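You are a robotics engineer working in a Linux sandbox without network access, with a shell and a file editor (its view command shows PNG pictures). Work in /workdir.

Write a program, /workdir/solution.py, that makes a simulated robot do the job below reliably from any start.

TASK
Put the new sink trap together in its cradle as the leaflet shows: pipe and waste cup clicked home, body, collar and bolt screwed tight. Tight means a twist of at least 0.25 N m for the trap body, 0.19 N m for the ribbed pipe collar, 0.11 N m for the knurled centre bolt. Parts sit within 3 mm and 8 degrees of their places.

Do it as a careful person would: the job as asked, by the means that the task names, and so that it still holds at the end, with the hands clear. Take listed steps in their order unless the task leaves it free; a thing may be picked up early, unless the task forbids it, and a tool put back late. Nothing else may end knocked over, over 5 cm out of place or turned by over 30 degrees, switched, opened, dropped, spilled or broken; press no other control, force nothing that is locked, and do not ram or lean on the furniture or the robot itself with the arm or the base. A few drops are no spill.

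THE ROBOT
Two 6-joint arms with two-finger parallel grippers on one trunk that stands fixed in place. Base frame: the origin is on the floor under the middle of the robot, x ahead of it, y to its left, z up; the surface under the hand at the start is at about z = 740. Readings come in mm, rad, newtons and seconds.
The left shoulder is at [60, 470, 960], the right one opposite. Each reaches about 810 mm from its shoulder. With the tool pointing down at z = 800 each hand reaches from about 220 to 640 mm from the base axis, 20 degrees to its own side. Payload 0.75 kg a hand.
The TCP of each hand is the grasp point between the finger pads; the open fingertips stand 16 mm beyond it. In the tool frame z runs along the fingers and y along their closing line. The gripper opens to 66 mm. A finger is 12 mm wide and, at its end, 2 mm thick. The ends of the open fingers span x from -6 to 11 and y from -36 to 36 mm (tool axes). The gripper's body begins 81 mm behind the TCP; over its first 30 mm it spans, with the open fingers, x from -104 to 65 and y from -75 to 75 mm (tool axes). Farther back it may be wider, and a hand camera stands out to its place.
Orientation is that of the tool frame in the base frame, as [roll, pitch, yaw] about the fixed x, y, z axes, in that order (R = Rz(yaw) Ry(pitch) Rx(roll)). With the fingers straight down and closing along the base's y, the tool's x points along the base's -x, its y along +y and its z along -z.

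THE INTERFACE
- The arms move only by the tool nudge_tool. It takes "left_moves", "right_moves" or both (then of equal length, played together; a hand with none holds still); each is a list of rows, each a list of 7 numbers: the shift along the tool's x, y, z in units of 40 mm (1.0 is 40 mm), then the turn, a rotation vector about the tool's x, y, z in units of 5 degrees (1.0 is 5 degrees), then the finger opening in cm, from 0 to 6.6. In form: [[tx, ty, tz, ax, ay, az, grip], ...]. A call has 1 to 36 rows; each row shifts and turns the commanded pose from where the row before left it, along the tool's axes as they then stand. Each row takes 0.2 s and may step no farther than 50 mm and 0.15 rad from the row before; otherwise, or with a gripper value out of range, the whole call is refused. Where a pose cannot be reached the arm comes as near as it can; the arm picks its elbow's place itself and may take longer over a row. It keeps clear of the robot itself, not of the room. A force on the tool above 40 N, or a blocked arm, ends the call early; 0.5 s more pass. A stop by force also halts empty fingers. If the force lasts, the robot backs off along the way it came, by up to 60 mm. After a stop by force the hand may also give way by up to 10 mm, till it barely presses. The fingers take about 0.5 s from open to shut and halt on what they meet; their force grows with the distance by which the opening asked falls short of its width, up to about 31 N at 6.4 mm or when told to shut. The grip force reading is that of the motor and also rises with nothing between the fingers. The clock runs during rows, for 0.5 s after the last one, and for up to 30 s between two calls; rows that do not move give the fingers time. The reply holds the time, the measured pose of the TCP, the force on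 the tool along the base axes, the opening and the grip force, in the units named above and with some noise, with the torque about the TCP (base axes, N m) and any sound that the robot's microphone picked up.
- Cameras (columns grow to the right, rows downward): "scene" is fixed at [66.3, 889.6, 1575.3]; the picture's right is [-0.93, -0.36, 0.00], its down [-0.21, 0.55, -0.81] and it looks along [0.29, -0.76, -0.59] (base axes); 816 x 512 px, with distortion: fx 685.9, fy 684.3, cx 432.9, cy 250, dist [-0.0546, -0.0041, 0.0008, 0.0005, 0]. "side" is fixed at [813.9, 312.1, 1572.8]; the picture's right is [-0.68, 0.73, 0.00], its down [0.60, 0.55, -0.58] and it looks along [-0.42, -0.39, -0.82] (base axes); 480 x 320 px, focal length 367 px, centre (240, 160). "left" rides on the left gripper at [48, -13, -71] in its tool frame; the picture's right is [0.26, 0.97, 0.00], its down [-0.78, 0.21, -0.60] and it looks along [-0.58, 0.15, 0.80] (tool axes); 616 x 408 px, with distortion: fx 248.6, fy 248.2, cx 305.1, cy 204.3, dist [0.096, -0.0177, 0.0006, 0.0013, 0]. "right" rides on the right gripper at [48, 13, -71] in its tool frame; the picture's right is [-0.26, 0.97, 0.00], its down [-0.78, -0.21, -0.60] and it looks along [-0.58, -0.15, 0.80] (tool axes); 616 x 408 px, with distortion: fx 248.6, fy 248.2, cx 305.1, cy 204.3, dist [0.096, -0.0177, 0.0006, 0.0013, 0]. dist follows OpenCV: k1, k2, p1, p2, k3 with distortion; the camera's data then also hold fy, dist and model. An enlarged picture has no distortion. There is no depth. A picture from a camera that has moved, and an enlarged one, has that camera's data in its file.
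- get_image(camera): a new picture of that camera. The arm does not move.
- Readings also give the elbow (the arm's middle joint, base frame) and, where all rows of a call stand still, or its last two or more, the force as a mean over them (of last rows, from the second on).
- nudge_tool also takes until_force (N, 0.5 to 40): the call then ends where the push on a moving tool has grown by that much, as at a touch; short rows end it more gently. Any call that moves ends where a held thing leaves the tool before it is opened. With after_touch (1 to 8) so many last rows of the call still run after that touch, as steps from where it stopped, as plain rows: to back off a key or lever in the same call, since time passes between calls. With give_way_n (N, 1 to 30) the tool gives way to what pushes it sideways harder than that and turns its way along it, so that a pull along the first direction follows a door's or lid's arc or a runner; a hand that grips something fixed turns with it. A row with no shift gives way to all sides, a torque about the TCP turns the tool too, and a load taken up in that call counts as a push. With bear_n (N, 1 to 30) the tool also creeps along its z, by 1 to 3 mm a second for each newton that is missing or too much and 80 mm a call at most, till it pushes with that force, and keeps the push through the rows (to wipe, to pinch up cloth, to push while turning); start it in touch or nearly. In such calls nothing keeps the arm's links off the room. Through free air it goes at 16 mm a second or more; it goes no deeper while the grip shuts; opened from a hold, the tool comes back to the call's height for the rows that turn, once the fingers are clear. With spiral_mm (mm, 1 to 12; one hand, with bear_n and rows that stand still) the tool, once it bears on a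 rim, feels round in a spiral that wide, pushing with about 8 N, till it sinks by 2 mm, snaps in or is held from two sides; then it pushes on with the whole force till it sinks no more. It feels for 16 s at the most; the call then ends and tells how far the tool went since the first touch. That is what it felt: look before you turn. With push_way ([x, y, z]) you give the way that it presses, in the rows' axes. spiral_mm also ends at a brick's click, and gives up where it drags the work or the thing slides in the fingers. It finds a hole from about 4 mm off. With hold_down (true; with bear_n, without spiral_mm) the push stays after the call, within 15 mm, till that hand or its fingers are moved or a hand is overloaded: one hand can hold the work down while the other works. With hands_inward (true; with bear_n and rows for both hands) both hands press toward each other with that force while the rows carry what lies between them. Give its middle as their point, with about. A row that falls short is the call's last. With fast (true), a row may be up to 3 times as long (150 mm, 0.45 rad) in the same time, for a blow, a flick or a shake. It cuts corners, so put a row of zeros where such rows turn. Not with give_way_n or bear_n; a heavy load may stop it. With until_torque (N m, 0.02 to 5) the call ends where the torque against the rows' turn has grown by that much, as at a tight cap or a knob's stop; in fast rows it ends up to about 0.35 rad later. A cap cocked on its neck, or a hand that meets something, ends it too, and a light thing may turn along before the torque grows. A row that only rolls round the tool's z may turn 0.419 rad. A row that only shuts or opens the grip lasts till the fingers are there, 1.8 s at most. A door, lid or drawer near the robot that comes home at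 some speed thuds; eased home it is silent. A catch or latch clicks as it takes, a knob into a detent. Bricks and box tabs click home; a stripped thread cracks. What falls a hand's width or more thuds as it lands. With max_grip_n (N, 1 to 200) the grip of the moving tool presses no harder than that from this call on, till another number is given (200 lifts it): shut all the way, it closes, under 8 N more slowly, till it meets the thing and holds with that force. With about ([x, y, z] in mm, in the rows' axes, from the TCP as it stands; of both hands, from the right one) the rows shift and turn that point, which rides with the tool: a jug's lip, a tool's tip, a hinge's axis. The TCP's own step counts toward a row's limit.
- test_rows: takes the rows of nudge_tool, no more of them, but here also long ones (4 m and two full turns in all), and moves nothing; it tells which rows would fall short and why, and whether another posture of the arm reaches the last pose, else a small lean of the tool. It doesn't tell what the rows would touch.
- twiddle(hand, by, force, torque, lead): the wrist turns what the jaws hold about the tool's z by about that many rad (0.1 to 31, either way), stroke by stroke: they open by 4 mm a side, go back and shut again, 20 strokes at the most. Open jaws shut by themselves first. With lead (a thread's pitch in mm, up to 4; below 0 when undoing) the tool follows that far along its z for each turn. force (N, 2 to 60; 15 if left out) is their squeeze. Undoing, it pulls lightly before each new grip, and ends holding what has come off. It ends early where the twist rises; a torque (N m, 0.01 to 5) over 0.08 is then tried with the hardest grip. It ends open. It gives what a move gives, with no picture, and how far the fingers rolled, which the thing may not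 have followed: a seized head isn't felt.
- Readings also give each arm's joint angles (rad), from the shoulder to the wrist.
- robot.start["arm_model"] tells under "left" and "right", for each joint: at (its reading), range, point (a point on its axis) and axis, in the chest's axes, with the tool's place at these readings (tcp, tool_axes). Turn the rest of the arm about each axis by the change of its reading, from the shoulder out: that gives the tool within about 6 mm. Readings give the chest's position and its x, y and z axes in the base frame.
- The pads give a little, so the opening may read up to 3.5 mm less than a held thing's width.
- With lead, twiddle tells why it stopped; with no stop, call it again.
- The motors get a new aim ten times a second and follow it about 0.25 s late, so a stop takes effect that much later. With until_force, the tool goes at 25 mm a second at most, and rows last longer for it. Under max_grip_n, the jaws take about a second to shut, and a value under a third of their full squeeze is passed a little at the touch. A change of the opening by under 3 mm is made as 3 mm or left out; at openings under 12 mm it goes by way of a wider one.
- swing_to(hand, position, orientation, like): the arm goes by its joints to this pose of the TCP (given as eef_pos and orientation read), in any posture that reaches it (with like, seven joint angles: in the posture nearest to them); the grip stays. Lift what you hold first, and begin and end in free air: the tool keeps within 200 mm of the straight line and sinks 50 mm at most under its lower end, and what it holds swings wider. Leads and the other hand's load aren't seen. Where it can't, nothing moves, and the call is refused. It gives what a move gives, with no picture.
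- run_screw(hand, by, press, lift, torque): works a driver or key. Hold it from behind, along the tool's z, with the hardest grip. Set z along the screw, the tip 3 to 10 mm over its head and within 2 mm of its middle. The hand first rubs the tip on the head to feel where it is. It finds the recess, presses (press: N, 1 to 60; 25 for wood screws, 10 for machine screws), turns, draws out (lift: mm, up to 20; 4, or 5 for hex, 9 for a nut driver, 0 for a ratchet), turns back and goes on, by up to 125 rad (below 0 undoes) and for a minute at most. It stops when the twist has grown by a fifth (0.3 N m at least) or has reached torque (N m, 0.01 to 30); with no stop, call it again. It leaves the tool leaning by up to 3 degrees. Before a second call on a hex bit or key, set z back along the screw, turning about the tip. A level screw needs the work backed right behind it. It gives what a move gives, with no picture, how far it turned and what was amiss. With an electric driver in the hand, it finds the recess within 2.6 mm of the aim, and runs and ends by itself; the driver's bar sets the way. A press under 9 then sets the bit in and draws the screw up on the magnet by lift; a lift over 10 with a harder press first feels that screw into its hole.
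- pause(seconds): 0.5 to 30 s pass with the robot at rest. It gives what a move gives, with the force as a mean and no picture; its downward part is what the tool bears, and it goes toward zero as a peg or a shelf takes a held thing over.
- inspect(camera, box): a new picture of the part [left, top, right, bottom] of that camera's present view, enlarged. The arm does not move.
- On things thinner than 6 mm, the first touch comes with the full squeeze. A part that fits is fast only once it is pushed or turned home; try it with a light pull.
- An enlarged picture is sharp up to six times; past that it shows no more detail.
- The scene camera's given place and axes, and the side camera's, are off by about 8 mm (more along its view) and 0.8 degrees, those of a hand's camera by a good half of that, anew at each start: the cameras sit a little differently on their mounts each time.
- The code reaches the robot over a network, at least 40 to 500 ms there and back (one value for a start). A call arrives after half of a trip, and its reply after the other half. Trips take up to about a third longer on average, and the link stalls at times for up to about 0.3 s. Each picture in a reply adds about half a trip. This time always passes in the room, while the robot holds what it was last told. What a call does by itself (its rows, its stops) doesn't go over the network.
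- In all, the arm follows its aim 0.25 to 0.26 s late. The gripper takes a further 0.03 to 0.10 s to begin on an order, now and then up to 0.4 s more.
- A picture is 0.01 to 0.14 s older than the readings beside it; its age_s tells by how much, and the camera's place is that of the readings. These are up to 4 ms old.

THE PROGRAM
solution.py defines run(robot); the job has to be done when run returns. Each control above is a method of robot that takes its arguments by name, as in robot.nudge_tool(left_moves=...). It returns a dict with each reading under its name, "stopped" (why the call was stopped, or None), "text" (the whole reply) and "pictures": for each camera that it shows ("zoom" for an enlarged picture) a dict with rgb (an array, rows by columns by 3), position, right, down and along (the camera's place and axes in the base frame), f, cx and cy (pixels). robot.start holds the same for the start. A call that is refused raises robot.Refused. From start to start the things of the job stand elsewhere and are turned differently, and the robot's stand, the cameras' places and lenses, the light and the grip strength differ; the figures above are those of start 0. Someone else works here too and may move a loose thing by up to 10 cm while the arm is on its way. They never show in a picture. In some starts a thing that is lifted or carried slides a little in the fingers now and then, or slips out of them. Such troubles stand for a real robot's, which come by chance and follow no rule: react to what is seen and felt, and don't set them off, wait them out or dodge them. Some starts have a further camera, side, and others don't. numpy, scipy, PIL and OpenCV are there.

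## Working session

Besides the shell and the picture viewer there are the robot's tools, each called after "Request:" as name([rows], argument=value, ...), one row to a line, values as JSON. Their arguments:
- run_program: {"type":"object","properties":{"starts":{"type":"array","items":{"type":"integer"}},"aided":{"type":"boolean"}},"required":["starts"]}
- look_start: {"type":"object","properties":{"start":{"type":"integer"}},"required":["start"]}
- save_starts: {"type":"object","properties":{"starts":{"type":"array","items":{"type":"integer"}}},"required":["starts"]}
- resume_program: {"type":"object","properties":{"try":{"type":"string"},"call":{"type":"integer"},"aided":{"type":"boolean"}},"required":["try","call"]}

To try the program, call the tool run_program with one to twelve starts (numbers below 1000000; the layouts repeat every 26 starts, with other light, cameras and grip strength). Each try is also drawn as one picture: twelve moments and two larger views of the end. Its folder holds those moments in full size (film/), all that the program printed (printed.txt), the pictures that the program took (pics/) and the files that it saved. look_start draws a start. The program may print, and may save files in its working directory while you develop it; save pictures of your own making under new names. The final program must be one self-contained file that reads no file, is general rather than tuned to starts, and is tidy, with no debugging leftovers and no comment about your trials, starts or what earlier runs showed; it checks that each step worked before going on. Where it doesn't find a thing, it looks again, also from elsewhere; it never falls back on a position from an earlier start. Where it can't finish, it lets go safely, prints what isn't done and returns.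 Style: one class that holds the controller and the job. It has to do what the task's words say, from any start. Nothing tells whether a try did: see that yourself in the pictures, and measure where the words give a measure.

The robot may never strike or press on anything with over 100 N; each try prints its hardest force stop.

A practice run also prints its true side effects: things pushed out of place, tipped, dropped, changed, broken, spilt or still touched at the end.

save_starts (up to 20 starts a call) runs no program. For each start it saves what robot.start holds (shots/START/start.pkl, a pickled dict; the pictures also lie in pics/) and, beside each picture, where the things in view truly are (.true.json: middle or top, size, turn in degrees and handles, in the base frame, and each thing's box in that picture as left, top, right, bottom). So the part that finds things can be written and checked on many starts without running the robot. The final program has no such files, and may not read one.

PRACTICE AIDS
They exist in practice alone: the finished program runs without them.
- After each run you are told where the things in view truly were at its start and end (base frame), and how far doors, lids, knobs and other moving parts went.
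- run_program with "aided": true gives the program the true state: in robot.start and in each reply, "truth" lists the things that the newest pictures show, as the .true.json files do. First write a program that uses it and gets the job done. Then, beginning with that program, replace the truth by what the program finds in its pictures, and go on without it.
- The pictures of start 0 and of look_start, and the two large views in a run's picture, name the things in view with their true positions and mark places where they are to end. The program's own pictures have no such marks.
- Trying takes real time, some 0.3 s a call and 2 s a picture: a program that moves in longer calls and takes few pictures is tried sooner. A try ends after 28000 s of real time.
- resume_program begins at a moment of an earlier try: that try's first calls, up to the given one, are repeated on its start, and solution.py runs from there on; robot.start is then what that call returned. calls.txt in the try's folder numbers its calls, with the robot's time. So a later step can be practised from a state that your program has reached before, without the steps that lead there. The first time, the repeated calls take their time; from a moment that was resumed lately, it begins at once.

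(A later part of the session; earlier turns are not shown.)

```bash
cd /workdir; python3 -c "import numpy,scipy,cv2,PIL; print(numpy.__version__,scipy.__version__,cv2.__version__,PIL.__version__)"; python3 -c "import matplotlib; print(matplotlib.__version__)"; which gcc g++ cc; python3 - <<'E'
import json,glob,pickle
for s in range(26):
    d={}
    for f in glob.glob(f'shots/{s}/pics/*.true.json'):
        for t in json.load(open(f))['things']: d[t['name']]=t
    st=pickle.load(open(f'shots/{s}/start.pkl','rb'))
    print('---',s,list(st['pictures']),st['left_eef_pos'],st['right_eef_pos'],st['chest position'],st['pictures']['scene']['position'])
    for n in sorted(d):
        t=d[n]; print('   ',n.ljust(22),t['centre'],t['yaw'],t['tilt'],t['size'],t['foot_top_z'])
E
```

```text
2.3.5 1.16.1 4.12.0 12.3.0
--- 0 ['scene', 'right', 'left', 'side'] [342.6, 90.7, 1036.7] [313.1, -165.8, 1060.8] [-0.1, 0.0, 960.2] [  66.3  889.6 1575.3]
    black waste gasket     [395.0, -180.0, 761.0] -90.0 0 [59.0, 59.0, 5.0] [759.0, 764.0]
    blue pipe washer       [535.0, 155.0, 762.0] -90.0 0 [40.0, 40.0, 7.0] [759.0, 766.0]
    domed stopper          [621.0, -272.0, 761.0] 25.0 0 [54.0, 54.0, 22.0] [750.0, 772.0]
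    knurled centre bolt    [635.0, 23.0, 770.0] -77.0 0 [18.0, 18.0, 40.0] [750.0, 790.0]
    red bowl seal          [400.0, 135.0, 761.0] -90.0 0 [59.0, 59.0, 4.0] [759.0, 763.0]
    ribbed pipe collar     [489.0, -90.0, 761.0] -108.0 0 [52.0, 52.0, 23.0] [750.0, 773.0]
    tail pipe              [581.0, 76.0, 797.0] -137.0 0 [32.0, 32.0, 95.0] [750.0, 845.0]
    teal trap board        [480.0, -5.0, 755.0] -90.0 0 [720.0, 330.0, 30.0] [740.0, 770.0]
    trap body              [351.0, 257.0, 790.0] 91.0 0 [88.0, 59.0, 80.0] [750.0, 830.0]
    trap bowl              [525.0, -5.0, 778.0] -90.0 0 [76.0, 58.0, 56.0] [750.0, 806.0]
    waste cup              [511.0, 87.0, 773.0] -76.0 0 [58.0, 58.0, 47.0] [750.0, 797.0]
    waste flange           [432.0, -384.0, 752.0] 83.0 16 [60.0, 60.0, 14.0] [736.0, 768.0]
--- 1 ['scene', 'right', 'left', 'side'] [269.2, 109.5, 1068.7] [380.4, -173.9, 978.0] [-0.1, -0.0, 960.0] [ 253.   590.3 1518.9]
    black waste gasket     [395.0, -130.0, 761.0] -90.0 0 [59.0, 59.0, 5.0] [759.0, 764.0]
    blue pipe washer       [535.0, 205.0, 762.0] -90.0 0 [40.0, 40.0, 7.0] [759.0, 766.0]
    domed stopper          [584.0, -226.0, 761.0] 141.0 0 [54.0, 54.0, 22.0] [750.0, 772.0]
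    knurled centre bolt    [604.0, -26.0, 770.0] 41.0 0 [18.0, 18.0, 40.0] [750.0, 790.0]
    leaflet                [775.0, -37.0, 873.0] -90.0 0 [420.0, 193.0, 265.0] [740.0, 1005.0]
    red bowl seal          [400.0, 185.0, 761.0] -90.0 0 [59.0, 59.0, 4.0] [759.0, 763.0]
    ribbed pipe collar     [492.0, -49.0, 761.0] -54.0 0 [52.0, 52.0, 23.0] [750.0, 773.0]
    tail pipe              [621.0, 219.0, 797.0] 36.0 0 [32.0, 32.0, 95.0] [750.0, 845.0]
    teal trap board        [480.0, 45.0, 755.0] -90.0 0 [720.0, 330.0, 30.0] [740.0, 770.0]
    trap body              [512.0, 308.0, 790.0] 124.0 0 [88.0, 59.0, 80.0] [750.0, 830.0]
    trap bowl              [525.0, 45.0, 778.0] -90.0 0 [76.0, 58.0, 56.0] [750.0, 806.0]
    waste cup              [339.0, -9.0, 773.0] 148.0 0 [58.0, 58.0, 47.0] [750.0, 797.0]
    waste flange           [453.0, -320.0, 756.0] -138.0 30 [60.0, 60.0, 14.0] [728.0, 783.0]
--- 2 ['scene', 'right', 'left', 'side'] [270.7, 105.6, 1075.0] [267.9, -111.6, 1083.5] [-0.0, -0.0, 960.2] [ 167.3  584.8 1478.2]
    black waste gasket     [395.0, -180.0, 761.0] -90.0 0 [59.0, 59.0, 5.0] [759.0, 764.0]
    blue pipe washer       [535.0, 155.0, 762.0] -90.0 0 [40.0, 40.0, 7.0] [759.0, 766.0]
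    domed stopper          [577.0, -217.0, 761.0] 103.0 0 [54.0, 54.0, 22.0] [750.0, 772.0]
    knurled centre bolt    [608.0, -62.0, 770.0] -16.0 0 [18.0, 18.0, 40.0] [750.0, 790.0]
    red bowl seal          [400.0, 135.0, 761.0] -90.0 0 [59.0, 59.0, 4.0] [759.0, 763.0]
    ribbed pipe collar     [509.0, -93.0, 761.0] 180.0 0 [52.0, 52.0, 23.0] [750.0, 773.0]
    tail pipe              [527.0, 92.0, 797.0] 9.0 0 [32.0, 32.0, 95.0] [750.0, 845.0]
    teal trap board        [480.0, -5.0, 755.0] -90.0 0 [720.0, 330.0, 30.0] [740.0, 770.0]
    trap body              [385.0, 298.0, 790.0] 50.0 0 [88.0, 59.0, 80.0] [750.0, 830.0]
    trap bowl              [525.0, -5.0, 778.0] -90.0 0 [76.0, 58.0, 56.0] [750.0, 806.0]
    waste cup              [326.0, -70.0, 773.0] 12.0 0 [58.0, 58.0, 47.0] [750.0, 797.0]
    waste flange           [308.0, -271.0, 755.0] 29.0 25 [60.0, 60.0, 14.0] [731.0, 778.0]
--- 3 ['scene', 'right', 'left', 'side'] [346.7, 71.9, 1037.8] [315.8, -160.9, 1044.2] [0.1, -0.0, 960.1] [ 240.2  696.2 1457.5]
    black waste gasket     [395.0, -180.0, 761.0] -90.0 0 [59.0, 59.0, 5.0] [759.0, 764.0]
    blue pipe washer       [535.0, 155.0, 762.0] -90.0 0 [40.0, 40.0, 7.0] [759.0, 766.0]
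    domed stopper          [593.0, -302.0, 761.0] 28.0 0 [54.0, 54.0, 22.0] [750.0, 772.0]
    knurled centre bolt    [616.0, -15.0, 770.0] 104.0 0 [18.0, 18.0, 40.0] [750.0, 790.0]
    red bowl seal          [400.0, 135.0, 761.0] -90.0 0 [59.0, 59.0, 4.0] [759.0, 763.0]
    ribbed pipe collar     [306.0, -230.0, 759.0] 129.0 18 [52.0, 52.0, 23.0] [737.0, 781.0]
    tail pipe              [564.0, 322.0, 797.0] -147.0 0 [32.0, 32.0, 95.0] [750.0, 845.0]
    teal trap board        [480.0, -5.0, 755.0] -90.0 0 [720.0, 330.0, 30.0] [740.0, 770.0]
    trap body              [463.0, 331.0, 790.0] 76.0 0 [88.0, 59.0, 80.0] [750.0, 830.0]
    trap bowl              [525.0, -5.0, 778.0] -90.0 0 [76.0, 58.0, 56.0] [750.0, 806.0]
    waste cup              [418.0, -274.0, 773.0] 117.0 0 [58.0, 58.0, 47.0] [750.0, 797.0]
    waste flange           [511.0, -244.0, 757.0] -7.0 0 [60.0, 60.0, 14.0] [750.0, 764.0]
--- 4 ['scene', 'right', 'left', 'side'] [385.3, 161.2, 978.0] [331.1, -125.0, 1050.6] [-0.0, -0.1, 960.0] [ 238.   750.1 1470.7]
    black waste gasket     [345.0, -130.0, 761.0] -90.0 0 [59.0, 59.0, 5.0] [759.0, 764.0]
    blue pipe washer       [485.0, 205.0, 762.0] -90.0 0 [40.0, 40.0, 7.0] [759.0, 766.0]
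    domed stopper          [563.0, -48.0, 761.0] -176.0 0 [54.0, 54.0, 22.0] [750.0, 772.0]
    knurled centre bolt    [570.0, 210.0, 770.0] -49.0 0 [18.0, 18.0, 40.0] [750.0, 790.0]
    leaflet                [751.0, 154.0, 873.0] -99.0 0 [420.0, 193.0, 265.0] [740.0, 1005.0]
    red bowl seal          [350.0, 185.0, 761.0] -90.0 0 [59.0, 59.0, 4.0] [759.0, 763.0]
    ribbed pipe collar     [311.0, 295.0, 761.0] 163.0 0 [52.0, 52.0, 23.0] [750.0, 773.0]
    tail pipe              [572.0, 128.0, 797.0] 69.0 0 [32.0, 32.0, 95.0] [750.0, 845.0]
    teal trap board        [430.0, 45.0, 755.0] -90.0 0 [720.0, 330.0, 30.0] [740.0, 770.0]
    trap body              [369.0, 415.0, 789.0] -142.0 15 [88.0, 59.0, 80.0] [737.0, 840.0]
    trap bowl              [475.0, 45.0, 778.0] -90.0 0 [76.0, 58.0, 56.0] [750.0, 806.0]
    waste cup              [423.0, -292.0, 773.0] -24.0 0 [58.0, 58.0, 47.0] [750.0, 797.0]
    waste flange           [469.0, -149.0, 757.0] 106.0 0 [60.0, 60.0, 14.0] [750.0, 764.0]
--- 5 ['scene', 'right', 'left', 'side'] [334.4, 116.9, 1037.1] [405.7, -258.5, 1047.7] [-0.1, -0.0, 960.0] [ 864.8 -408.5 1601.9]
    black waste gasket     [395.0, -180.0, 761.0] -90.0 0 [59.0, 59.0, 5.0] [759.0, 764.0]
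    blue pipe washer       [535.0, 155.0, 762.0] -90.0 0 [40.0, 40.0, 7.0] [759.0, 766.0]
    domed stopper          [593.0, -338.0, 761.0] -47.0 0 [54.0, 54.0, 22.0] [750.0, 772.0]
    knurled centre bolt    [614.0, -220.0, 770.0] -16.0 0 [18.0, 18.0, 40.0] [750.0, 790.0]
    red bowl seal          [400.0, 135.0, 761.0] -90.0 0 [59.0, 59.0, 4.0] [759.0, 763.0]
    ribbed pipe collar     [504.0, -195.0, 761.0] -96.0 0 [52.0, 52.0, 23.0] [750.0, 773.0]
    tail pipe              [592.0, 34.0, 797.0] 131.0 0 [32.0, 32.0, 95.0] [750.0, 845.0]
    teal trap board        [480.0, -5.0, 755.0] -90.0 0 [720.0, 330.0, 30.0] [740.0, 770.0]
    trap body              [358.0, 286.0, 790.0] 111.0 0 [88.0, 59.0, 80.0] [750.0, 830.0]
    trap bowl              [525.0, -5.0, 778.0] -90.0 0 [76.0, 58.0, 56.0] [750.0, 806.0]
    waste cup              [331.0, -9.0, 773.0] -83.0 0 [58.0, 58.0, 47.0] [750.0, 797.0]
    waste flange           [449.0, -327.0, 757.0] 100.0 0 [60.0, 60.0, 14.0] [750.0, 764.0]
--- 6 ['scene', 'right', 'left', 'side'] [342.3, 90.5, 977.0] [356.8, -218.5, 1053.1] [0.0, 0.1, 960.0] [  49.2  626.2 1915. ]
    black waste gasket     [395.0, -280.0, 761.0] -90.0 0 [59.0, 59.0, 5.0] [759.0, 764.0]
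    blue pipe washer       [535.0, 55.0, 762.0] -90.0 0 [40.0, 40.0, 7.0] [759.0, 766.0]
    domed stopper          [613.0, -106.0, 761.0] 39.0 0 [54.0, 54.0, 22.0] [750.0, 772.0]
    knurled centre bolt    [615.0, -240.0, 770.0] 1.0 0 [18.0, 18.0, 40.0] [750.0, 790.0]
    red bowl seal          [400.0, 35.0, 761.0] -90.0 0 [59.0, 59.0, 4.0] [759.0, 763.0]
    ribbed pipe collar     [341.0, -94.0, 761.0] 21.0 0 [52.0, 52.0, 23.0] [750.0, 773.0]
    tail pipe              [598.0, 119.0, 797.0] 172.0 0 [32.0, 32.0, 95.0] [750.0, 845.0]
    teal trap board        [480.0, -105.0, 755.0] -90.0 0 [720.0, 330.0, 30.0] [740.0, 770.0]
    trap body              [425.0, 311.0, 766.0] 47.0 93 [88.0, 59.0, 80.0] [725.0, 807.0]
    trap bowl              [525.0, -105.0, 778.0] -90.0 0 [76.0, 58.0, 56.0] [750.0, 806.0]
    waste cup              [384.0, -208.0, 773.0] 91.0 0 [58.0, 58.0, 47.0] [750.0, 797.0]
    waste flange           [457.0, -378.0, 757.0] -105.0 0 [60.0, 60.0, 14.0] [750.0, 764.0]
--- 7 ['scene', 'right', 'left', 'side'] [346.3, 73.8, 1036.5] [345.7, -235.7, 1064.5] [-0.1, 0.0, 960.0] [ 202.1 1239.6 1833.7]
    black waste gasket     [345.0, -280.0, 761.0] -90.0 0 [59.0, 59.0, 5.0] [759.0, 764.0]
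    blue pipe washer       [485.0, 55.0, 762.0] -90.0 0 [40.0, 40.0, 7.0] [759.0, 766.0]
    domed stopper          [544.0, -417.0, 761.0] 113.0 0 [54.0, 54.0, 22.0] [750.0, 772.0]
    knurled centre bolt    [551.0, -103.0, 770.0] 51.0 0 [18.0, 18.0, 40.0] [750.0, 790.0]
    red bowl seal          [350.0, 35.0, 761.0] -90.0 0 [59.0, 59.0, 4.0] [759.0, 763.0]
    ribbed pipe collar     [384.0, -96.0, 761.0] -16.0 0 [52.0, 52.0, 23.0] [750.0, 773.0]
    tail pipe              [546.0, 242.0, 797.0] -178.0 0 [32.0, 32.0, 95.0] [750.0, 845.0]
    teal trap board        [430.0, -105.0, 755.0] -90.0 0 [720.0, 330.0, 30.0] [740.0, 770.0]
    trap body              [293.0, 162.0, 790.0] -122.0 0 [88.0, 59.0, 80.0] [750.0, 830.0]
    trap bowl              [475.0, -105.0, 778.0] -90.0 0 [76.0, 58.0, 56.0] [750.0, 806.0]
    waste cup              [467.0, -225.0, 773.0] 115.0 0 [58.0, 58.0, 47.0] [750.0, 797.0]
    waste flange           [361.0, -469.0, 756.0] 27.0 29 [60.0, 60.0, 14.0] [730.0, 782.0]
--- 8 ['scene', 'right', 'left', 'side'] [337.4, 107.2, 1032.8] [310.0, -171.7, 1076.4] [-0.1, 0.2, 960.0] [ 247.3 1048.5 1646. ]
    black waste gasket     [395.0, -130.0, 761.0] -90.0 0 [59.0, 59.0, 5.0] [759.0, 764.0]
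    blue pipe washer       [535.0, 205.0, 762.0] -90.0 0 [40.0, 40.0, 7.0] [759.0, 766.0]
    domed stopper          [610.0, -103.0, 761.0] 158.0 0 [54.0, 54.0, 22.0] [750.0, 772.0]
    knurled centre bolt    [543.0, -126.0, 770.0] 165.0 0 [18.0, 18.0, 40.0] [750.0, 790.0]
    red bowl seal          [400.0, 185.0, 761.0] -90.0 0 [59.0, 59.0, 4.0] [759.0, 763.0]
    ribbed pipe collar     [309.0, -153.0, 760.0] 177.0 21 [52.0, 52.0, 23.0] [739.0, 781.0]
    tail pipe              [605.0, 118.0, 797.0] 173.0 0 [32.0, 32.0, 95.0] [750.0, 845.0]
    teal trap board        [480.0, 45.0, 755.0] -90.0 0 [720.0, 330.0, 30.0] [740.0, 770.0]
    trap body              [346.0, 392.0, 790.0] 142.0 0 [88.0, 59.0, 80.0] [750.0, 830.0]
    trap bowl              [525.0, 45.0, 778.0] -90.0 0 [76.0, 58.0, 56.0] [750.0, 806.0]
    waste cup              [379.0, -275.0, 773.0] 107.0 0 [58.0, 58.0, 47.0] [750.0, 797.0]
    waste flange           [507.0, -281.0, 757.0] 149.0 0 [60.0, 60.0, 14.0] [750.0, 764.0]
--- 9 ['scene', 'right', 'left', 'side'] [332.4, 123.1, 1019.6] [375.8, -183.7, 1003.9] [-0.0, -0.1, 959.9] [ 200.2  701.8 1348.7]
    black waste gasket     [395.0, -180.0, 761.0] -90.0 0 [59.0, 59.0, 5.0] [759.0, 764.0]
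    blue pipe washer       [535.0, 155.0, 762.0] -90.0 0 [40.0, 40.0, 7.0] [759.0, 766.0]
    domed stopper          [597.0, -120.0, 761.0] -91.0 0 [54.0, 54.0, 22.0] [750.0, 772.0]
    knurled centre bolt    [636.0, 70.0, 770.0] 166.0 0 [18.0, 18.0, 40.0] [750.0, 790.0]
    red bowl seal          [400.0, 135.0, 761.0] -90.0 0 [59.0, 59.0, 4.0] [759.0, 763.0]
    ribbed pipe collar     [310.0, 78.0, 760.0] -66.0 22 [52.0, 52.0, 23.0] [737.0, 784.0]
    tail pipe              [526.0, 90.0, 797.0] -165.0 0 [32.0, 32.0, 95.0] [750.0, 845.0]
    teal trap board        [480.0, -5.0, 755.0] -90.0 0 [720.0, 330.0, 30.0] [740.0, 770.0]
    trap body              [346.0, 309.0, 790.0] 147.0 0 [88.0, 59.0, 80.0] [750.0, 830.0]
    trap bowl              [525.0, -5.0, 778.0] -90.0 0 [76.0, 58.0, 56.0] [750.0, 806.0]
    waste cup              [375.0, -46.0, 773.0] 135.0 0 [58.0, 58.0, 47.0] [750.0, 797.0]
    waste flange           [516.0, -369.0, 756.0] 72.0 30 [60.0, 60.0, 14.0] [731.0, 781.0]
--- 10 ['scene', 'right', 'left', 'side'] [474.4, 364.1, 1007.1] [288.9, -21.9, 1051.8] [0.0, 0.1, 960.0] [ 847.7  657.8 1349. ]
    black waste gasket     [395.0, -80.0, 761.0] -90.0 0 [59.0, 59.0, 5.0] [759.0, 764.0]
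    blue pipe washer       [535.0, 255.0, 762.0] -90.0 0 [40.0, 40.0, 7.0] [759.0, 766.0]
    domed stopper          [604.0, 139.0, 761.0] -177.0 0 [54.0, 54.0, 22.0] [750.0, 772.0]
    knurled centre bolt    [587.0, 7.0, 770.0] -99.0 0 [18.0, 18.0, 40.0] [750.0, 790.0]
    red bowl seal          [400.0, 235.0, 761.0] -90.0 0 [59.0, 59.0, 4.0] [759.0, 763.0]
    ribbed pipe collar     [407.0, 139.0, 761.0] -26.0 0 [52.0, 52.0, 23.0] [750.0, 773.0]
    tail pipe              [620.0, 258.0, 797.0] 10.0 0 [32.0, 32.0, 95.0] [750.0, 845.0]
    teal trap board        [480.0, 95.0, 755.0] -90.0 0 [720.0, 330.0, 30.0] [740.0, 770.0]
    trap body              [334.0, 380.0, 790.0] 3.0 0 [88.0, 59.0, 80.0] [750.0, 830.0]
    trap bowl              [525.0, 95.0, 778.0] -90.0 0 [76.0, 58.0, 56.0] [750.0, 806.0]
    waste cup              [324.0, 52.0, 773.0] 164.0 0 [58.0, 58.0, 47.0] [750.0, 797.0]
    waste flange           [445.0, -233.0, 757.0] 144.0 0 [60.0, 60.0, 14.0] [750.0, 764.0]
--- 11 ['scene', 'right', 'left', 'side'] [332.2, 123.7, 1032.0] [354.2, -222.8, 1076.5] [-0.1, 0.0, 960.0] [ 441.8  675.3 1401.5]
    black waste gasket     [395.0, -180.0, 761.0] -90.0 0 [59.0, 59.0, 5.0] [759.0, 764.0]
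    blue pipe washer       [535.0, 155.0, 762.0] -90.0 0 [40.0, 40.0, 7.0] [759.0, 766.0]
    domed stopper          [605.0, -234.0, 761.0] -121.0 0 [54.0, 54.0, 22.0] [750.0, 772.0]
    knurled centre bolt    [580.0, 69.0, 770.0] -161.0 0 [18.0, 18.0, 40.0] [750.0, 790.0]
    red bowl seal          [400.0, 135.0, 761.0] -90.0 0 [59.0, 59.0, 4.0] [759.0, 763.0]
    ribbed pipe collar     [341.0, -60.0, 761.0] 94.0 0 [52.0, 52.0, 23.0] [750.0, 773.0]
    tail pipe              [615.0, 146.0, 797.0] -31.0 0 [32.0, 32.0, 95.0] [750.0, 845.0]
    teal trap board        [480.0, -5.0, 755.0] -90.0 0 [720.0, 330.0, 30.0] [740.0, 770.0]
    trap body              [357.0, 271.0, 790.0] 81.0 0 [88.0, 59.0, 80.0] [750.0, 830.0]
    trap bowl              [525.0, -5.0, 778.0] -90.0 0 [76.0, 58.0, 56.0] [750.0, 806.0]
    waste cup              [478.0, -168.0, 773.0] -176.0 0 [58.0, 58.0, 47.0] [750.0, 797.0]
< truncated lines 160-187 >
...1, -0.0, 960.0] [ 929.6 -254.7 1633. ]
    black waste gasket     [395.0, -230.0, 761.0] -90.0 0 [59.0, 59.0, 5.0] [759.0, 764.0]
    blue pipe washer       [535.0, 105.0, 762.0] -90.0 0 [40.0, 40.0, 7.0] [759.0, 766.0]
    domed stopper          [594.0, -355.0, 761.0] 35.0 0 [54.0, 54.0, 22.0] [750.0, 772.0]
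    knurled centre bolt    [619.0, -141.0, 770.0] 64.0 0 [18.0, 18.0, 40.0] [750.0, 790.0]
    red bowl seal          [400.0, 85.0, 761.0] -90.0 0 [59.0, 59.0, 4.0] [759.0, 763.0]
    ribbed pipe collar     [431.0, -27.0, 761.0] -115.0 0 [52.0, 52.0, 23.0] [750.0, 773.0]
    tail pipe              [570.0, 184.0, 797.0] 6.0 0 [32.0, 32.0, 95.0] [750.0, 845.0]
    teal trap board        [480.0, -55.0, 755.0] -90.0 0 [720.0, 330.0, 30.0] [740.0, 770.0]
    trap body              [332.0, 262.0, 790.0] 125.0 0 [88.0, 59.0, 80.0] [750.0, 830.0]
    trap bowl              [525.0, -55.0, 778.0] -90.0 0 [76.0, 58.0, 56.0] [750.0, 806.0]
    waste cup              [404.0, 160.0, 773.0] 94.0 0 [58.0, 58.0, 47.0] [750.0, 797.0]
    waste flange           [325.0, -329.0, 757.0] 165.0 0 [60.0, 60.0, 14.0] [750.0, 764.0]
--- 15 ['scene', 'right', 'left', 'side'] [322.2, 147.3, 1005.0] [316.2, -158.9, 1060.2] [0.0, 0.0, 960.1] [ 350.3 -552.3 1619.6]
    black waste gasket     [395.0, -180.0, 761.0] -90.0 0 [59.0, 59.0, 5.0] [759.0, 764.0]
    blue pipe washer       [535.0, 155.0, 762.0] -90.0 0 [40.0, 40.0, 7.0] [759.0, 766.0]
    domed stopper          [608.0, -321.0, 761.0] 152.0 0 [54.0, 54.0, 22.0] [750.0, 772.0]
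    knurled centre bolt    [632.0, -114.0, 770.0] -2.0 0 [18.0, 18.0, 40.0] [750.0, 790.0]
    red bowl seal          [400.0, 135.0, 761.0] -90.0 0 [59.0, 59.0, 4.0] [759.0, 763.0]
    ribbed pipe collar     [444.0, -57.0, 761.0] 131.0 0 [52.0, 52.0, 23.0] [750.0, 773.0]
    tail pipe              [613.0, 289.0, 797.0] 161.0 0 [32.0, 32.0, 95.0] [750.0, 845.0]
    teal trap board        [480.0, -5.0, 755.0] -90.0 0 [720.0, 330.0, 30.0] [740.0, 770.0]
    trap body              [496.0, 321.0, 790.0] 54.0 0 [88.0, 59.0, 80.0] [750.0, 830.0]
    trap bowl              [525.0, -5.0, 778.0] -90.0 0 [76.0, 58.0, 56.0] [750.0, 806.0]
    waste cup              [332.0, -78.0, 773.0] 144.0 0 [58.0, 58.0, 47.0] [750.0, 797.0]
    waste flange           [453.0, -337.0, 757.0] 38.0 0 [60.0, 60.0, 14.0] [750.0, 764.0]
--- 16 ['scene', 'right', 'left', 'side'] [272.6, 99.7, 1074.5] [372.0, -192.0, 1030.0] [-0.1, -0.0, 959.9] [ 157.7  567.4 1423.1]
    black waste gasket     [395.0, -180.0, 761.0] -90.0 0 [59.0, 59.0, 5.0] [759.0, 764.0]
    blue pipe washer       [535.0, 155.0, 762.0] -90.0 0 [40.0, 40.0, 7.0] [759.0, 766.0]
    domed stopper          [585.0, -175.0, 761.0] 153.0 0 [54.0, 54.0, 22.0] [750.0, 772.0]
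    knurled centre bolt    [583.0, -101.0, 770.0] -169.0 0 [18.0, 18.0, 40.0] [750.0, 790.0]
    red bowl seal          [400.0, 135.0, 761.0] -90.0 0 [59.0, 59.0, 4.0] [759.0, 763.0]
    ribbed pipe collar     [322.0, 113.0, 761.0] -48.0 0 [52.0, 52.0, 23.0] [750.0, 773.0]
    tail pipe              [562.0, 89.0, 797.0] -163.0 0 [32.0, 32.0, 95.0] [750.0, 845.0]
    teal trap board        [480.0, -5.0, 755.0] -90.0 0 [720.0, 330.0, 30.0] [740.0, 770.0]
    trap body              [453.0, 239.0, 790.0] 106.0 0 [88.0, 59.0, 80.0] [750.0, 830.0]
    trap bowl              [525.0, -5.0, 778.0] -90.0 0 [76.0, 58.0, 56.0] [750.0, 806.0]
    waste cup              [353.0, -22.0, 773.0] 68.0 0 [58.0, 58.0, 47.0] [750.0, 797.0]
    waste flange           [349.0, -276.0, 757.0] -177.0 0 [60.0, 60.0, 14.0] [750.0, 764.0]
--- 17 ['scene', 'right', 'left', 'side'] [352.3, 35.4, 976.1] [446.4, -354.1, 1016.0] [0.1, 0.0, 960.0] [ 226.4  578.9 1361.4]
    black waste gasket     [345.0, -330.0, 761.0] -90.0 0 [59.0, 59.0, 5.0] [759.0, 764.0]
    blue pipe washer       [485.0, 5.0, 762.0] -90.0 0 [40.0, 40.0, 7.0] [759.0, 766.0]
    domed stopper          [516.0, -331.0, 761.0] 34.0 0 [54.0, 54.0, 22.0] [750.0, 772.0]
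    knurled centre bolt    [557.0, -102.0, 770.0] -109.0 0 [18.0, 18.0, 40.0] [750.0, 790.0]
    leaflet                [716.0, -167.0, 873.0] -92.0 0 [420.0, 193.0, 265.0] [740.0, 1005.0]
    red bowl seal          [350.0, -15.0, 761.0] -90.0 0 [59.0, 59.0, 4.0] [759.0, 763.0]
    ribbed pipe collar     [386.0, -94.0, 761.0] 176.0 0 [52.0, 52.0, 23.0] [750.0, 773.0]
    tail pipe              [554.0, -33.0, 797.0] -23.0 0 [32.0, 32.0, 95.0] [750.0, 845.0]
    teal trap board        [430.0, -155.0, 755.0] -90.0 0 [720.0, 330.0, 30.0] [740.0, 770.0]
    trap body              [434.0, 182.0, 790.0] 9.0 0 [88.0, 59.0, 80.0] [750.0, 830.0]
    trap bowl              [475.0, -155.0, 778.0] -90.0 0 [76.0, 58.0, 56.0] [750.0, 806.0]
    waste cup              [284.0, 79.0, 773.0] -78.0 0 [58.0, 58.0, 47.0] [750.0, 797.0]
    waste flange           [391.0, -536.0, 751.0] -40.0 12 [60.0, 60.0, 14.0] [735.0, 767.0]
--- 18 ['scene', 'right', 'left', 'side'] [452.4, 311.8, 1003.0] [279.8, -75.3, 1052.2] [0.1, -0.0, 960.0] [ 281.4 -380.5 1619.1]
    black waste gasket     [395.0, -80.0, 761.0] -90.0 0 [59.0, 59.0, 5.0] [759.0, 764.0]
    blue pipe washer       [535.0, 255.0, 762.0] -90.0 0 [40.0, 40.0, 7.0] [759.0, 766.0]
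    domed stopper          [526.0, -199.0, 761.0] -107.0 0 [54.0, 54.0, 22.0] [750.0, 772.0]
    knurled centre bolt    [552.0, -90.0, 770.0] 31.0 0 [18.0, 18.0, 40.0] [750.0, 790.0]
    red bowl seal          [400.0, 235.0, 761.0] -90.0 0 [59.0, 59.0, 4.0] [759.0, 763.0]
    ribbed pipe collar     [451.0, 9.0, 761.0] -118.0 0 [52.0, 52.0, 23.0] [750.0, 773.0]
    tail pipe              [585.0, 351.0, 797.0] 178.0 0 [32.0, 32.0, 95.0] [750.0, 845.0]
    teal trap board        [480.0, 95.0, 755.0] -90.0 0 [720.0, 330.0, 30.0] [740.0, 770.0]
    trap body              [362.0, 374.0, 790.0] 116.0 0 [88.0, 59.0, 80.0] [750.0, 830.0]
    trap bowl              [525.0, 95.0, 778.0] -90.0 0 [76.0, 58.0, 56.0] [750.0, 806.0]
    waste cup              [349.0, 44.0, 773.0] 95.0 0 [58.0, 58.0, 47.0] [750.0, 797.0]
    waste flange           [434.0, -229.0, 757.0] -65.0 0 [60.0, 60.0, 14.0] [750.0, 764.0]
--- 19 ['scene', 'right', 'left', 'side'] [316.3, 159.9, 1090.3] [314.8, -161.5, 1044.1] [0.1, 0.0, 960.1] [ 360.5  633.8 1575.9]
    black waste gasket     [395.0, -80.0, 761.0] -90.0 0 [59.0, 59.0, 5.0] [759.0, 764.0]
    blue pipe washer       [535.0, 255.0, 762.0] -90.0 0 [40.0, 40.0, 7.0] [759.0, 766.0]
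    domed stopper          [622.0, -101.0, 761.0] -76.0 0 [54.0, 54.0, 22.0] [750.0, 772.0]
    knurled centre bolt    [576.0, 45.0, 770.0] 98.0 0 [18.0, 18.0, 40.0] [750.0, 790.0]
    red bowl seal          [400.0, 235.0, 761.0] -90.0 0 [59.0, 59.0, 4.0] [759.0, 763.0]
    ribbed pipe collar     [426.0, 78.0, 761.0] -117.0 0 [52.0, 52.0, 23.0] [750.0, 773.0]
    tail pipe              [586.0, 130.0, 797.0] 6.0 0 [32.0, 32.0, 95.0] [750.0, 845.0]
    teal trap board        [480.0, 95.0, 755.0] -90.0 0 [720.0, 330.0, 30.0] [740.0, 770.0]
    trap body              [336.0, 340.0, 790.0] -1.0 0 [88.0, 59.0, 80.0] [750.0, 830.0]
    trap bowl              [525.0, 95.0, 778.0] -90.0 0 [76.0, 58.0, 56.0] [750.0, 806.0]
    waste cup              [520.0, -234.0, 773.0] 167.0 0 [58.0, 58.0, 47.0] [750.0, 797.0]
    waste flange           [403.0, -216.0, 757.0] -170.0 0 [60.0, 60.0, 14.0] [750.0, 764.0]
--- 20 ['scene', 'right', 'left', 'side'] [381.2, 232.2, 1007.7] [262.7, -121.7, 1075.3] [0.0, -0.0, 960.2] [ 913.6 -459.6 1447.1]
    black waste gasket     [395.0, -130.0, 761.0] -90.0 0 [59.0, 59.0, 5.0] [759.0, 764.0]
    blue pipe washer       [535.0, 205.0, 762.0] -90.0 0 [40.0, 40.0, 7.0] [759.0, 766.0]
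    domed stopper          [535.0, -168.0, 761.0] -74.0 0 [54.0, 54.0, 22.0] [750.0, 772.0]
    knurled centre bolt    [598.0, 16.0, 770.0] -48.0 0 [18.0, 18.0, 40.0] [750.0, 790.0]
    red bowl seal          [400.0, 185.0, 761.0] -90.0 0 [59.0, 59.0, 4.0] [759.0, 763.0]
    ribbed pipe collar     [478.0, 357.0, 761.0] -99.0 0 [52.0, 52.0, 23.0] [750.0, 773.0]
    tail pipe              [589.0, 203.0, 797.0] -70.0 0 [32.0, 32.0, 95.0] [750.0, 845.0]
    teal trap board        [480.0, 45.0, 755.0] -90.0 0 [720.0, 330.0, 30.0] [740.0, 770.0]
    trap body              [331.0, 301.0, 790.0] -93.0 0 [88.0, 59.0, 80.0] [750.0, 830.0]
    trap bowl              [525.0, 45.0, 778.0] -90.0 0 [76.0, 58.0, 56.0] [750.0, 806.0]
    waste cup              [440.0, -8.0, 773.0] -52.0 0 [58.0, 58.0, 47.0] [750.0, 797.0]
    waste flange           [427.0, -265.0, 757.0] 96.0 0 [60.0, 60.0, 14.0] [750.0, 764.0]
--- 21 ['scene', 'right', 'left', 'side'] [392.2, 145.9, 977.1] [358.6, -215.0, 1027.5] [-0.0, -0.0, 960.1] [ 907.8  369.4 1516.3]
    black waste gasket     [395.0, -230.0, 761.0] -90.0 0 [59.0, 59.0, 5.0] [759.0, 764.0]
    blue pipe washer       [535.0, 105.0, 762.0] -90.0 0 [40.0, 40.0, 7.0] [759.0, 766.0]
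    domed stopper          [542.0, -152.0, 761.0] -163.0 0 [54.0, 54.0, 22.0] [750.0, 772.0]
    knurled centre bolt    [637.0, -131.0, 770.0] 167.0 0 [18.0, 18.0, 40.0] [750.0, 790.0]
    leaflet                [765.0, -56.0, 873.0] -89.0 0 [420.0, 193.0, 265.0] [740.0, 1005.0]
    red bowl seal          [400.0, 85.0, 761.0] -90.0 0 [59.0, 59.0, 4.0] [759.0, 763.0]
    ribbed pipe collar     [427.0, -40.0, 761.0] 25.0 0 [52.0, 52.0, 23.0] [750.0, 773.0]
    tail pipe              [531.0, 166.0, 797.0] 2.0 0 [32.0, 32.0, 95.0] [750.0, 845.0]
    teal trap board        [480.0, -55.0, 755.0] -90.0 0 [720.0, 330.0, 30.0] [740.0, 770.0]
    trap body              [516.0, 295.0, 790.0] -42.0 0 [88.0, 59.0, 80.0] [750.0, 830.0]
    trap bowl              [525.0, -55.0, 778.0] -90.0 0 [76.0, 58.0, 56.0] [750.0, 806.0]
    waste cup              [326.0, -103.0, 773.0] 63.0 0 [58.0, 58.0, 47.0] [750.0, 797.0]
    waste flange           [432.0, -384.0, 757.0] -9.0 0 [60.0, 60.0, 14.0] [750.0, 764.0]
--- 22 ['scene', 'right', 'left', 'side'] [341.8, 94.3, 1039.5] [326.0, -138.4, 1022.1] [-0.1, -0.1, 960.2] [ 972.5  455.8 1388.6]
    black waste gasket     [395.0, -180.0, 761.0] -90.0 0 [59.0, 59.0, 5.0] [759.0, 764.0]
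    blue pipe washer       [535.0, 155.0, 762.0] -90.0 0 [40.0, 40.0, 7.0] [759.0, 766.0]
    domed stopper          [598.0, -131.0, 761.0] 55.0 0 [54.0, 54.0, 22.0] [750.0, 772.0]
    knurled centre bolt    [528.0, -331.0, 770.0] -16.0 0 [18.0, 18.0, 40.0] [750.0, 790.0]
    red bowl seal          [400.0, 135.0, 761.0] -90.0 0 [59.0, 59.0, 4.0] [759.0, 763.0]
    ribbed pipe collar     [310.0, 200.0, 760.0] 91.0 22 [52.0, 52.0, 23.0] [740.0, 781.0]
    tail pipe              [629.0, 267.0, 797.0] 60.0 0 [32.0, 32.0, 95.0] [750.0, 845.0]
    teal trap board        [480.0, -5.0, 755.0] -90.0 0 [720.0, 330.0, 30.0] [740.0, 770.0]
    trap body              [365.0, 304.0, 790.0] -166.0 0 [88.0, 59.0, 80.0] [750.0, 830.0]
    trap bowl              [525.0, -5.0, 778.0] -90.0 0 [76.0, 58.0, 56.0] [750.0, 806.0]
    waste cup              [516.0, -259.0, 773.0] 128.0 0 [58.0, 58.0, 47.0] [750.0, 797.0]
    waste flange           [382.0, -74.0, 757.0] 151.0 0 [60.0, 60.0, 14.0] [750.0, 764.0]
--- 23 ['scene', 'right', 'left', 'side'] [271.6, 102.0, 1059.3] [333.3, -120.8, 1004.0] [0.0, 0.3, 960.1] [  60.7 1009.2 1572.4]
    black waste gasket     [395.0, -130.0, 761.0] -90.0 0 [59.0, 59.0, 5.0] [759.0, 764.0]
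    blue pipe washer       [535.0, 205.0, 762.0] -90.0 0 [40.0, 40.0, 7.0] [759.0, 766.0]
    domed stopper          [581.0, -250.0, 761.0] 70.0 0 [54.0, 54.0, 22.0] [750.0, 772.0]
    knurled centre bolt    [580.0, 76.0, 770.0] 43.0 0 [18.0, 18.0, 40.0] [750.0, 790.0]
    red bowl seal          [400.0, 185.0, 761.0] -90.0 0 [59.0, 59.0, 4.0] [759.0, 763.0]
    ribbed pipe collar     [525.0, 285.0, 761.0] -5.0 0 [52.0, 52.0, 23.0] [750.0, 773.0]
    tail pipe              [532.0, 376.0, 797.0] -81.0 0 [32.0, 32.0, 95.0] [750.0, 845.0]
    teal trap board        [480.0, 45.0, 755.0] -90.0 0 [720.0, 330.0, 30.0] [740.0, 770.0]
    trap body              [433.0, 379.0, 790.0] 127.0 0 [88.0, 59.0, 80.0] [750.0, 830.0]
    trap bowl              [525.0, 45.0, 778.0] -90.0 0 [76.0, 58.0, 56.0] [750.0, 806.0]
    waste cup              [484.0, -351.0, 766.0] -1.0 74 [58.0, 58.0, 47.0] [727.0, 805.0]
    waste flange           [449.0, -206.0, 757.0] 174.0 0 [60.0, 60.0, 14.0] [750.0, 764.0]
--- 24 ['scene', 'right', 'left', 'side'] [285.6, 50.9, 1048.9] [305.5, -178.8, 1071.0] [0.1, -0.1, 960.0] [ 272.2  632.2 1453.8]
    black waste gasket     [395.0, -280.0, 761.0] -90.0 0 [59.0, 59.0, 5.0] [759.0, 764.0]
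    blue pipe washer       [535.0, 55.0, 762.0] -90.0 0 [40.0, 40.0, 7.0] [759.0, 766.0]
    domed stopper          [626.0, -240.0, 761.0] 52.0 0 [54.0, 54.0, 22.0] [750.0, 772.0]
    knurled centre bolt    [605.0, -147.0, 770.0] 163.0 0 [18.0, 18.0, 40.0] [750.0, 790.0]
    red bowl seal          [400.0, 35.0, 761.0] -90.0 0 [59.0, 59.0, 4.0] [759.0, 763.0]
    ribbed pipe collar     [304.0, 15.0, 759.0] 149.0 17 [52.0, 52.0, 23.0] [737.0, 780.0]
    tail pipe              [538.0, 236.0, 797.0] -173.0 0 [32.0, 32.0, 95.0] [750.0, 845.0]
    teal trap board        [480.0, -105.0, 755.0] -90.0 0 [720.0, 330.0, 30.0] [740.0, 770.0]
    trap body              [424.0, 235.0, 790.0] -112.0 0 [88.0, 59.0, 80.0] [750.0, 830.0]
    trap bowl              [525.0, -105.0, 778.0] -90.0 0 [76.0, 58.0, 56.0] [750.0, 806.0]
    waste cup              [425.0, -72.0, 773.0] -165.0 0 [58.0, 58.0, 47.0] [750.0, 797.0]
    waste flange           [509.0, -224.0, 757.0] 48.0 0 [60.0, 60.0, 14.0] [750.0, 764.0]
--- 25 ['scene', 'right', 'left', 'side'] [340.2, 244.5, 1089.3] [342.0, -92.6, 1037.5] [0.1, -0.1, 960.0] [ 196.3  751.5 1462.8]
    black waste gasket     [345.0, -80.0, 761.0] -90.0 0 [59.0, 59.0, 5.0] [759.0, 764.0]
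    blue pipe washer       [485.0, 255.0, 762.0] -90.0 0 [40.0, 40.0, 7.0] [759.0, 766.0]
    domed stopper          [543.0, -119.0, 761.0] 179.0 0 [54.0, 54.0, 22.0] [750.0, 772.0]
    knurled centre bolt    [553.0, -186.0, 770.0] 179.0 0 [18.0, 18.0, 40.0] [750.0, 790.0]
    red bowl seal          [350.0, 235.0, 761.0] -90.0 0 [59.0, 59.0, 4.0] [759.0, 763.0]
    ribbed pipe collar     [459.0, -11.0, 761.0] -73.0 0 [52.0, 52.0, 23.0] [750.0, 773.0]
    tail pipe              [552.0, 346.0, 797.0] -46.0 0 [32.0, 32.0, 95.0] [750.0, 845.0]
    teal trap board        [430.0, 95.0, 755.0] -90.0 0 [720.0, 330.0, 30.0] [740.0, 770.0]
    trap body              [431.0, 436.0, 790.0] -4.0 0 [88.0, 59.0, 80.0] [750.0, 830.0]
    trap bowl              [475.0, 95.0, 778.0] -90.0 0 [76.0, 58.0, 56.0] [750.0, 806.0]
    waste cup              [461.0, 179.0, 773.0] 84.0 0 [58.0, 58.0, 47.0] [750.0, 797.0]
    waste flange           [426.0, -189.0, 757.0] 28.0 0 [60.0, 60.0, 14.0] [750.0, 764.0]Traceback (most recent call last):
  File "<string>", line 1, in <module>
    import matplotlib; print(matplotlib.__version__)
    ^^^^^^^^^^^^^^^^^
ModuleNotFoundError: No module named 'matplotlib'
which: no gcc in (/usr/local/sbin:/usr/local/bin:/usr/sbin:/usr/bin:/sbin:/bin)
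which: no g++ in (/usr/local/sbin:/usr/local/bin:/usr/sbin:/usr/bin:/sbin:/bin)
which: no cc in (/usr/local/sbin:/usr/local/bin:/usr/sbin:/usr/bin:/sbin:/bin)
```

```bash
cd /workdir; cat > solution.py <<'E'
import numpy as np
def run(robot):
    r=robot.inspect(camera="scene", box=[150,85,385,345]); print(r['text']); print({k:(v if k!='rgb' else v.shape) for k,v in r['pictures']['zoom'].items()})
    robot.inspect(camera="scene", box=[310,230,450,350])
    robot.inspect(camera="scene", box=[370,325,470,435])
    robot.inspect(camera="scene", box=[380,180,510,270])
    robot.inspect(camera="left", box=[80,210,330,408])
    robot.inspect(camera="right", box=[315,225,520,408])
    robot.inspect(camera="left", box=[195,150,345,260])
    robot.inspect(camera="left", box=[310,65,510,165])
    robot.inspect(camera="side", box=[175,160,295,270])
E
python3 - <<'E'
from PIL import Image
import glob
ims=[Image.open(f'shots/{s}/pics/000_scene.png') for s in range(26)]
print([i.size for i in ims])
for k in range(3):
    W=Image.new('RGB',(1800,1140))
    for j,im in enumerate(ims[k*9:k*9+9]):
        im=im.copy(); im.thumbnail((600,380)); W.paste(im,((j%3)*600,(j//3)*380))
    W.save(f'pics/scenes{k}.png')
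E
```

```text
[(816, 512), (816, 512), (816, 512), (816, 512), (816, 512), (816, 512), (816, 512), (816, 512), (816, 512), (816, 512), (816, 512), (816, 512), (816, 512), (816, 512), (816, 512), (816, 512), (816, 512), (816, 512), (816, 512), (816, 512), (816, 512), (816, 512), (816, 512), (816, 512), (816, 512), (816, 512)]
```

Request:
run_program(starts=[0])

```text
start 0: the program ran to its end; ended at 1 s after 9 calls; force stops 0; side effects: none; picture: runs/003_start0/film.png
truly, at the start (base frame, mm): red bowl seal middle [400.0, 135.0, 761.0], turned -90.0 degrees; blue pipe washer middle [535.0, 155.0, 762.0], turned -90.0 degrees; black waste gasket middle [395.0, -180.0, 761.0], turned -90.0 degrees; waste flange middle [432.0, -384.0, 752.0], turned 83.0 degrees; domed stopper middle [621.0, -272.0, 761.0], turned 25.0 degrees; trap body middle [351.0, 257.0, 790.0], turned 91.0 degrees; tail pipe middle [581.0, 76.0, 797.0], turned -137.0 degrees; ribbed pipe collar middle [489.0, -90.0, 761.0], turned -108.0 degrees; waste cup middle [511.0, 87.0, 773.0], turned -76.0 degrees; knurled centre bolt middle [635.0, 23.0, 770.0], turned -77.0 degrees; trap bowl middle [525.0, -5.0, 778.0], turned -90.0 degrees; teal trap board middle [480.0, -5.0, 755.0], turned -90.0 degrees
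truly, at the end (base frame, mm): red bowl seal middle [400.0, 135.0, 761.0], turned -90.0 degrees; blue pipe washer middle [535.0, 155.0, 762.0], turned -90.0 degrees; black waste gasket middle [395.0, -180.0, 761.0], turned -90.0 degrees; waste flange middle [432.0, -384.0, 752.0], turned 83.0 degrees; domed stopper middle [621.0, -272.0, 761.0], turned 25.0 degrees; trap body middle [351.0, 257.0, 790.0], turned 91.0 degrees; tail pipe middle [581.0, 76.0, 797.0], turned -137.0 degrees; ribbed pipe collar middle [489.0, -90.0, 761.0], turned -108.0 degrees; waste cup middle [511.0, 87.0, 773.0], turned -76.0 degrees; knurled centre bolt middle [635.0, 23.0, 770.0], turned -77.0 degrees; trap bowl middle [525.0, -5.0, 778.0], turned -90.0 degrees; teal trap board middle [480.0, -5.0, 755.0], turned -90.0 degrees
1.93 times; it has an f, cx and cy of its own
{'position': array([  66.3,  889.6, 1575.3]), 'right': array([-0.9335, -0.3587,  0.    ]), 'down': array([-0.2099,  0.5464, -0.8108]), 'along': array([ 0.2908, -0.7569, -0.5853]), 'f': 1324.9, 'cx': 731.4, 'cy': 324.1, 'age_s': 0.015, 'rgb': (510, 816, 3)}
```

```bash
cd /workdir; ls -R runs/003_start0; cat runs/003_start0/calls.txt
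```

```text
runs/003_start0:
calls.txt
film
film.png
pics
printed.txt
solution.py

runs/003_start0/film:
00_0s.png
01_0s.png
02_0s.png
03_0s.png
04_0s.png
05_0s.png
06_1s.png
07_1s.png
08_1s.png
09_1s.png
10_1s.png
11_1s.png

runs/003_start0/pics:
000_left.json
000_left.png
000_right.json
000_right.png
000_scene.json
000_scene.png
000_side.json
000_side.png
001_zoom.json
001_zoom.png
002_zoom.json
002_zoom.png
003_zoom.json
003_zoom.png
004_zoom.json
004_zoom.png
005_zoom.json
005_zoom.png
006_zoom.json
006_zoom.png
007_zoom.json
007_zoom.png
008_zoom.json
008_zoom.png
009_zoom.json
009_zoom.png
1 0.1 s inspect
2 0.2 s inspect
3 0.3 s inspect
4 0.4 s inspect
5 0.6 s inspect
6 0.7 s inspect
7 0.8 s inspect
8 0.9 s inspect
9 1.0 s inspect
```

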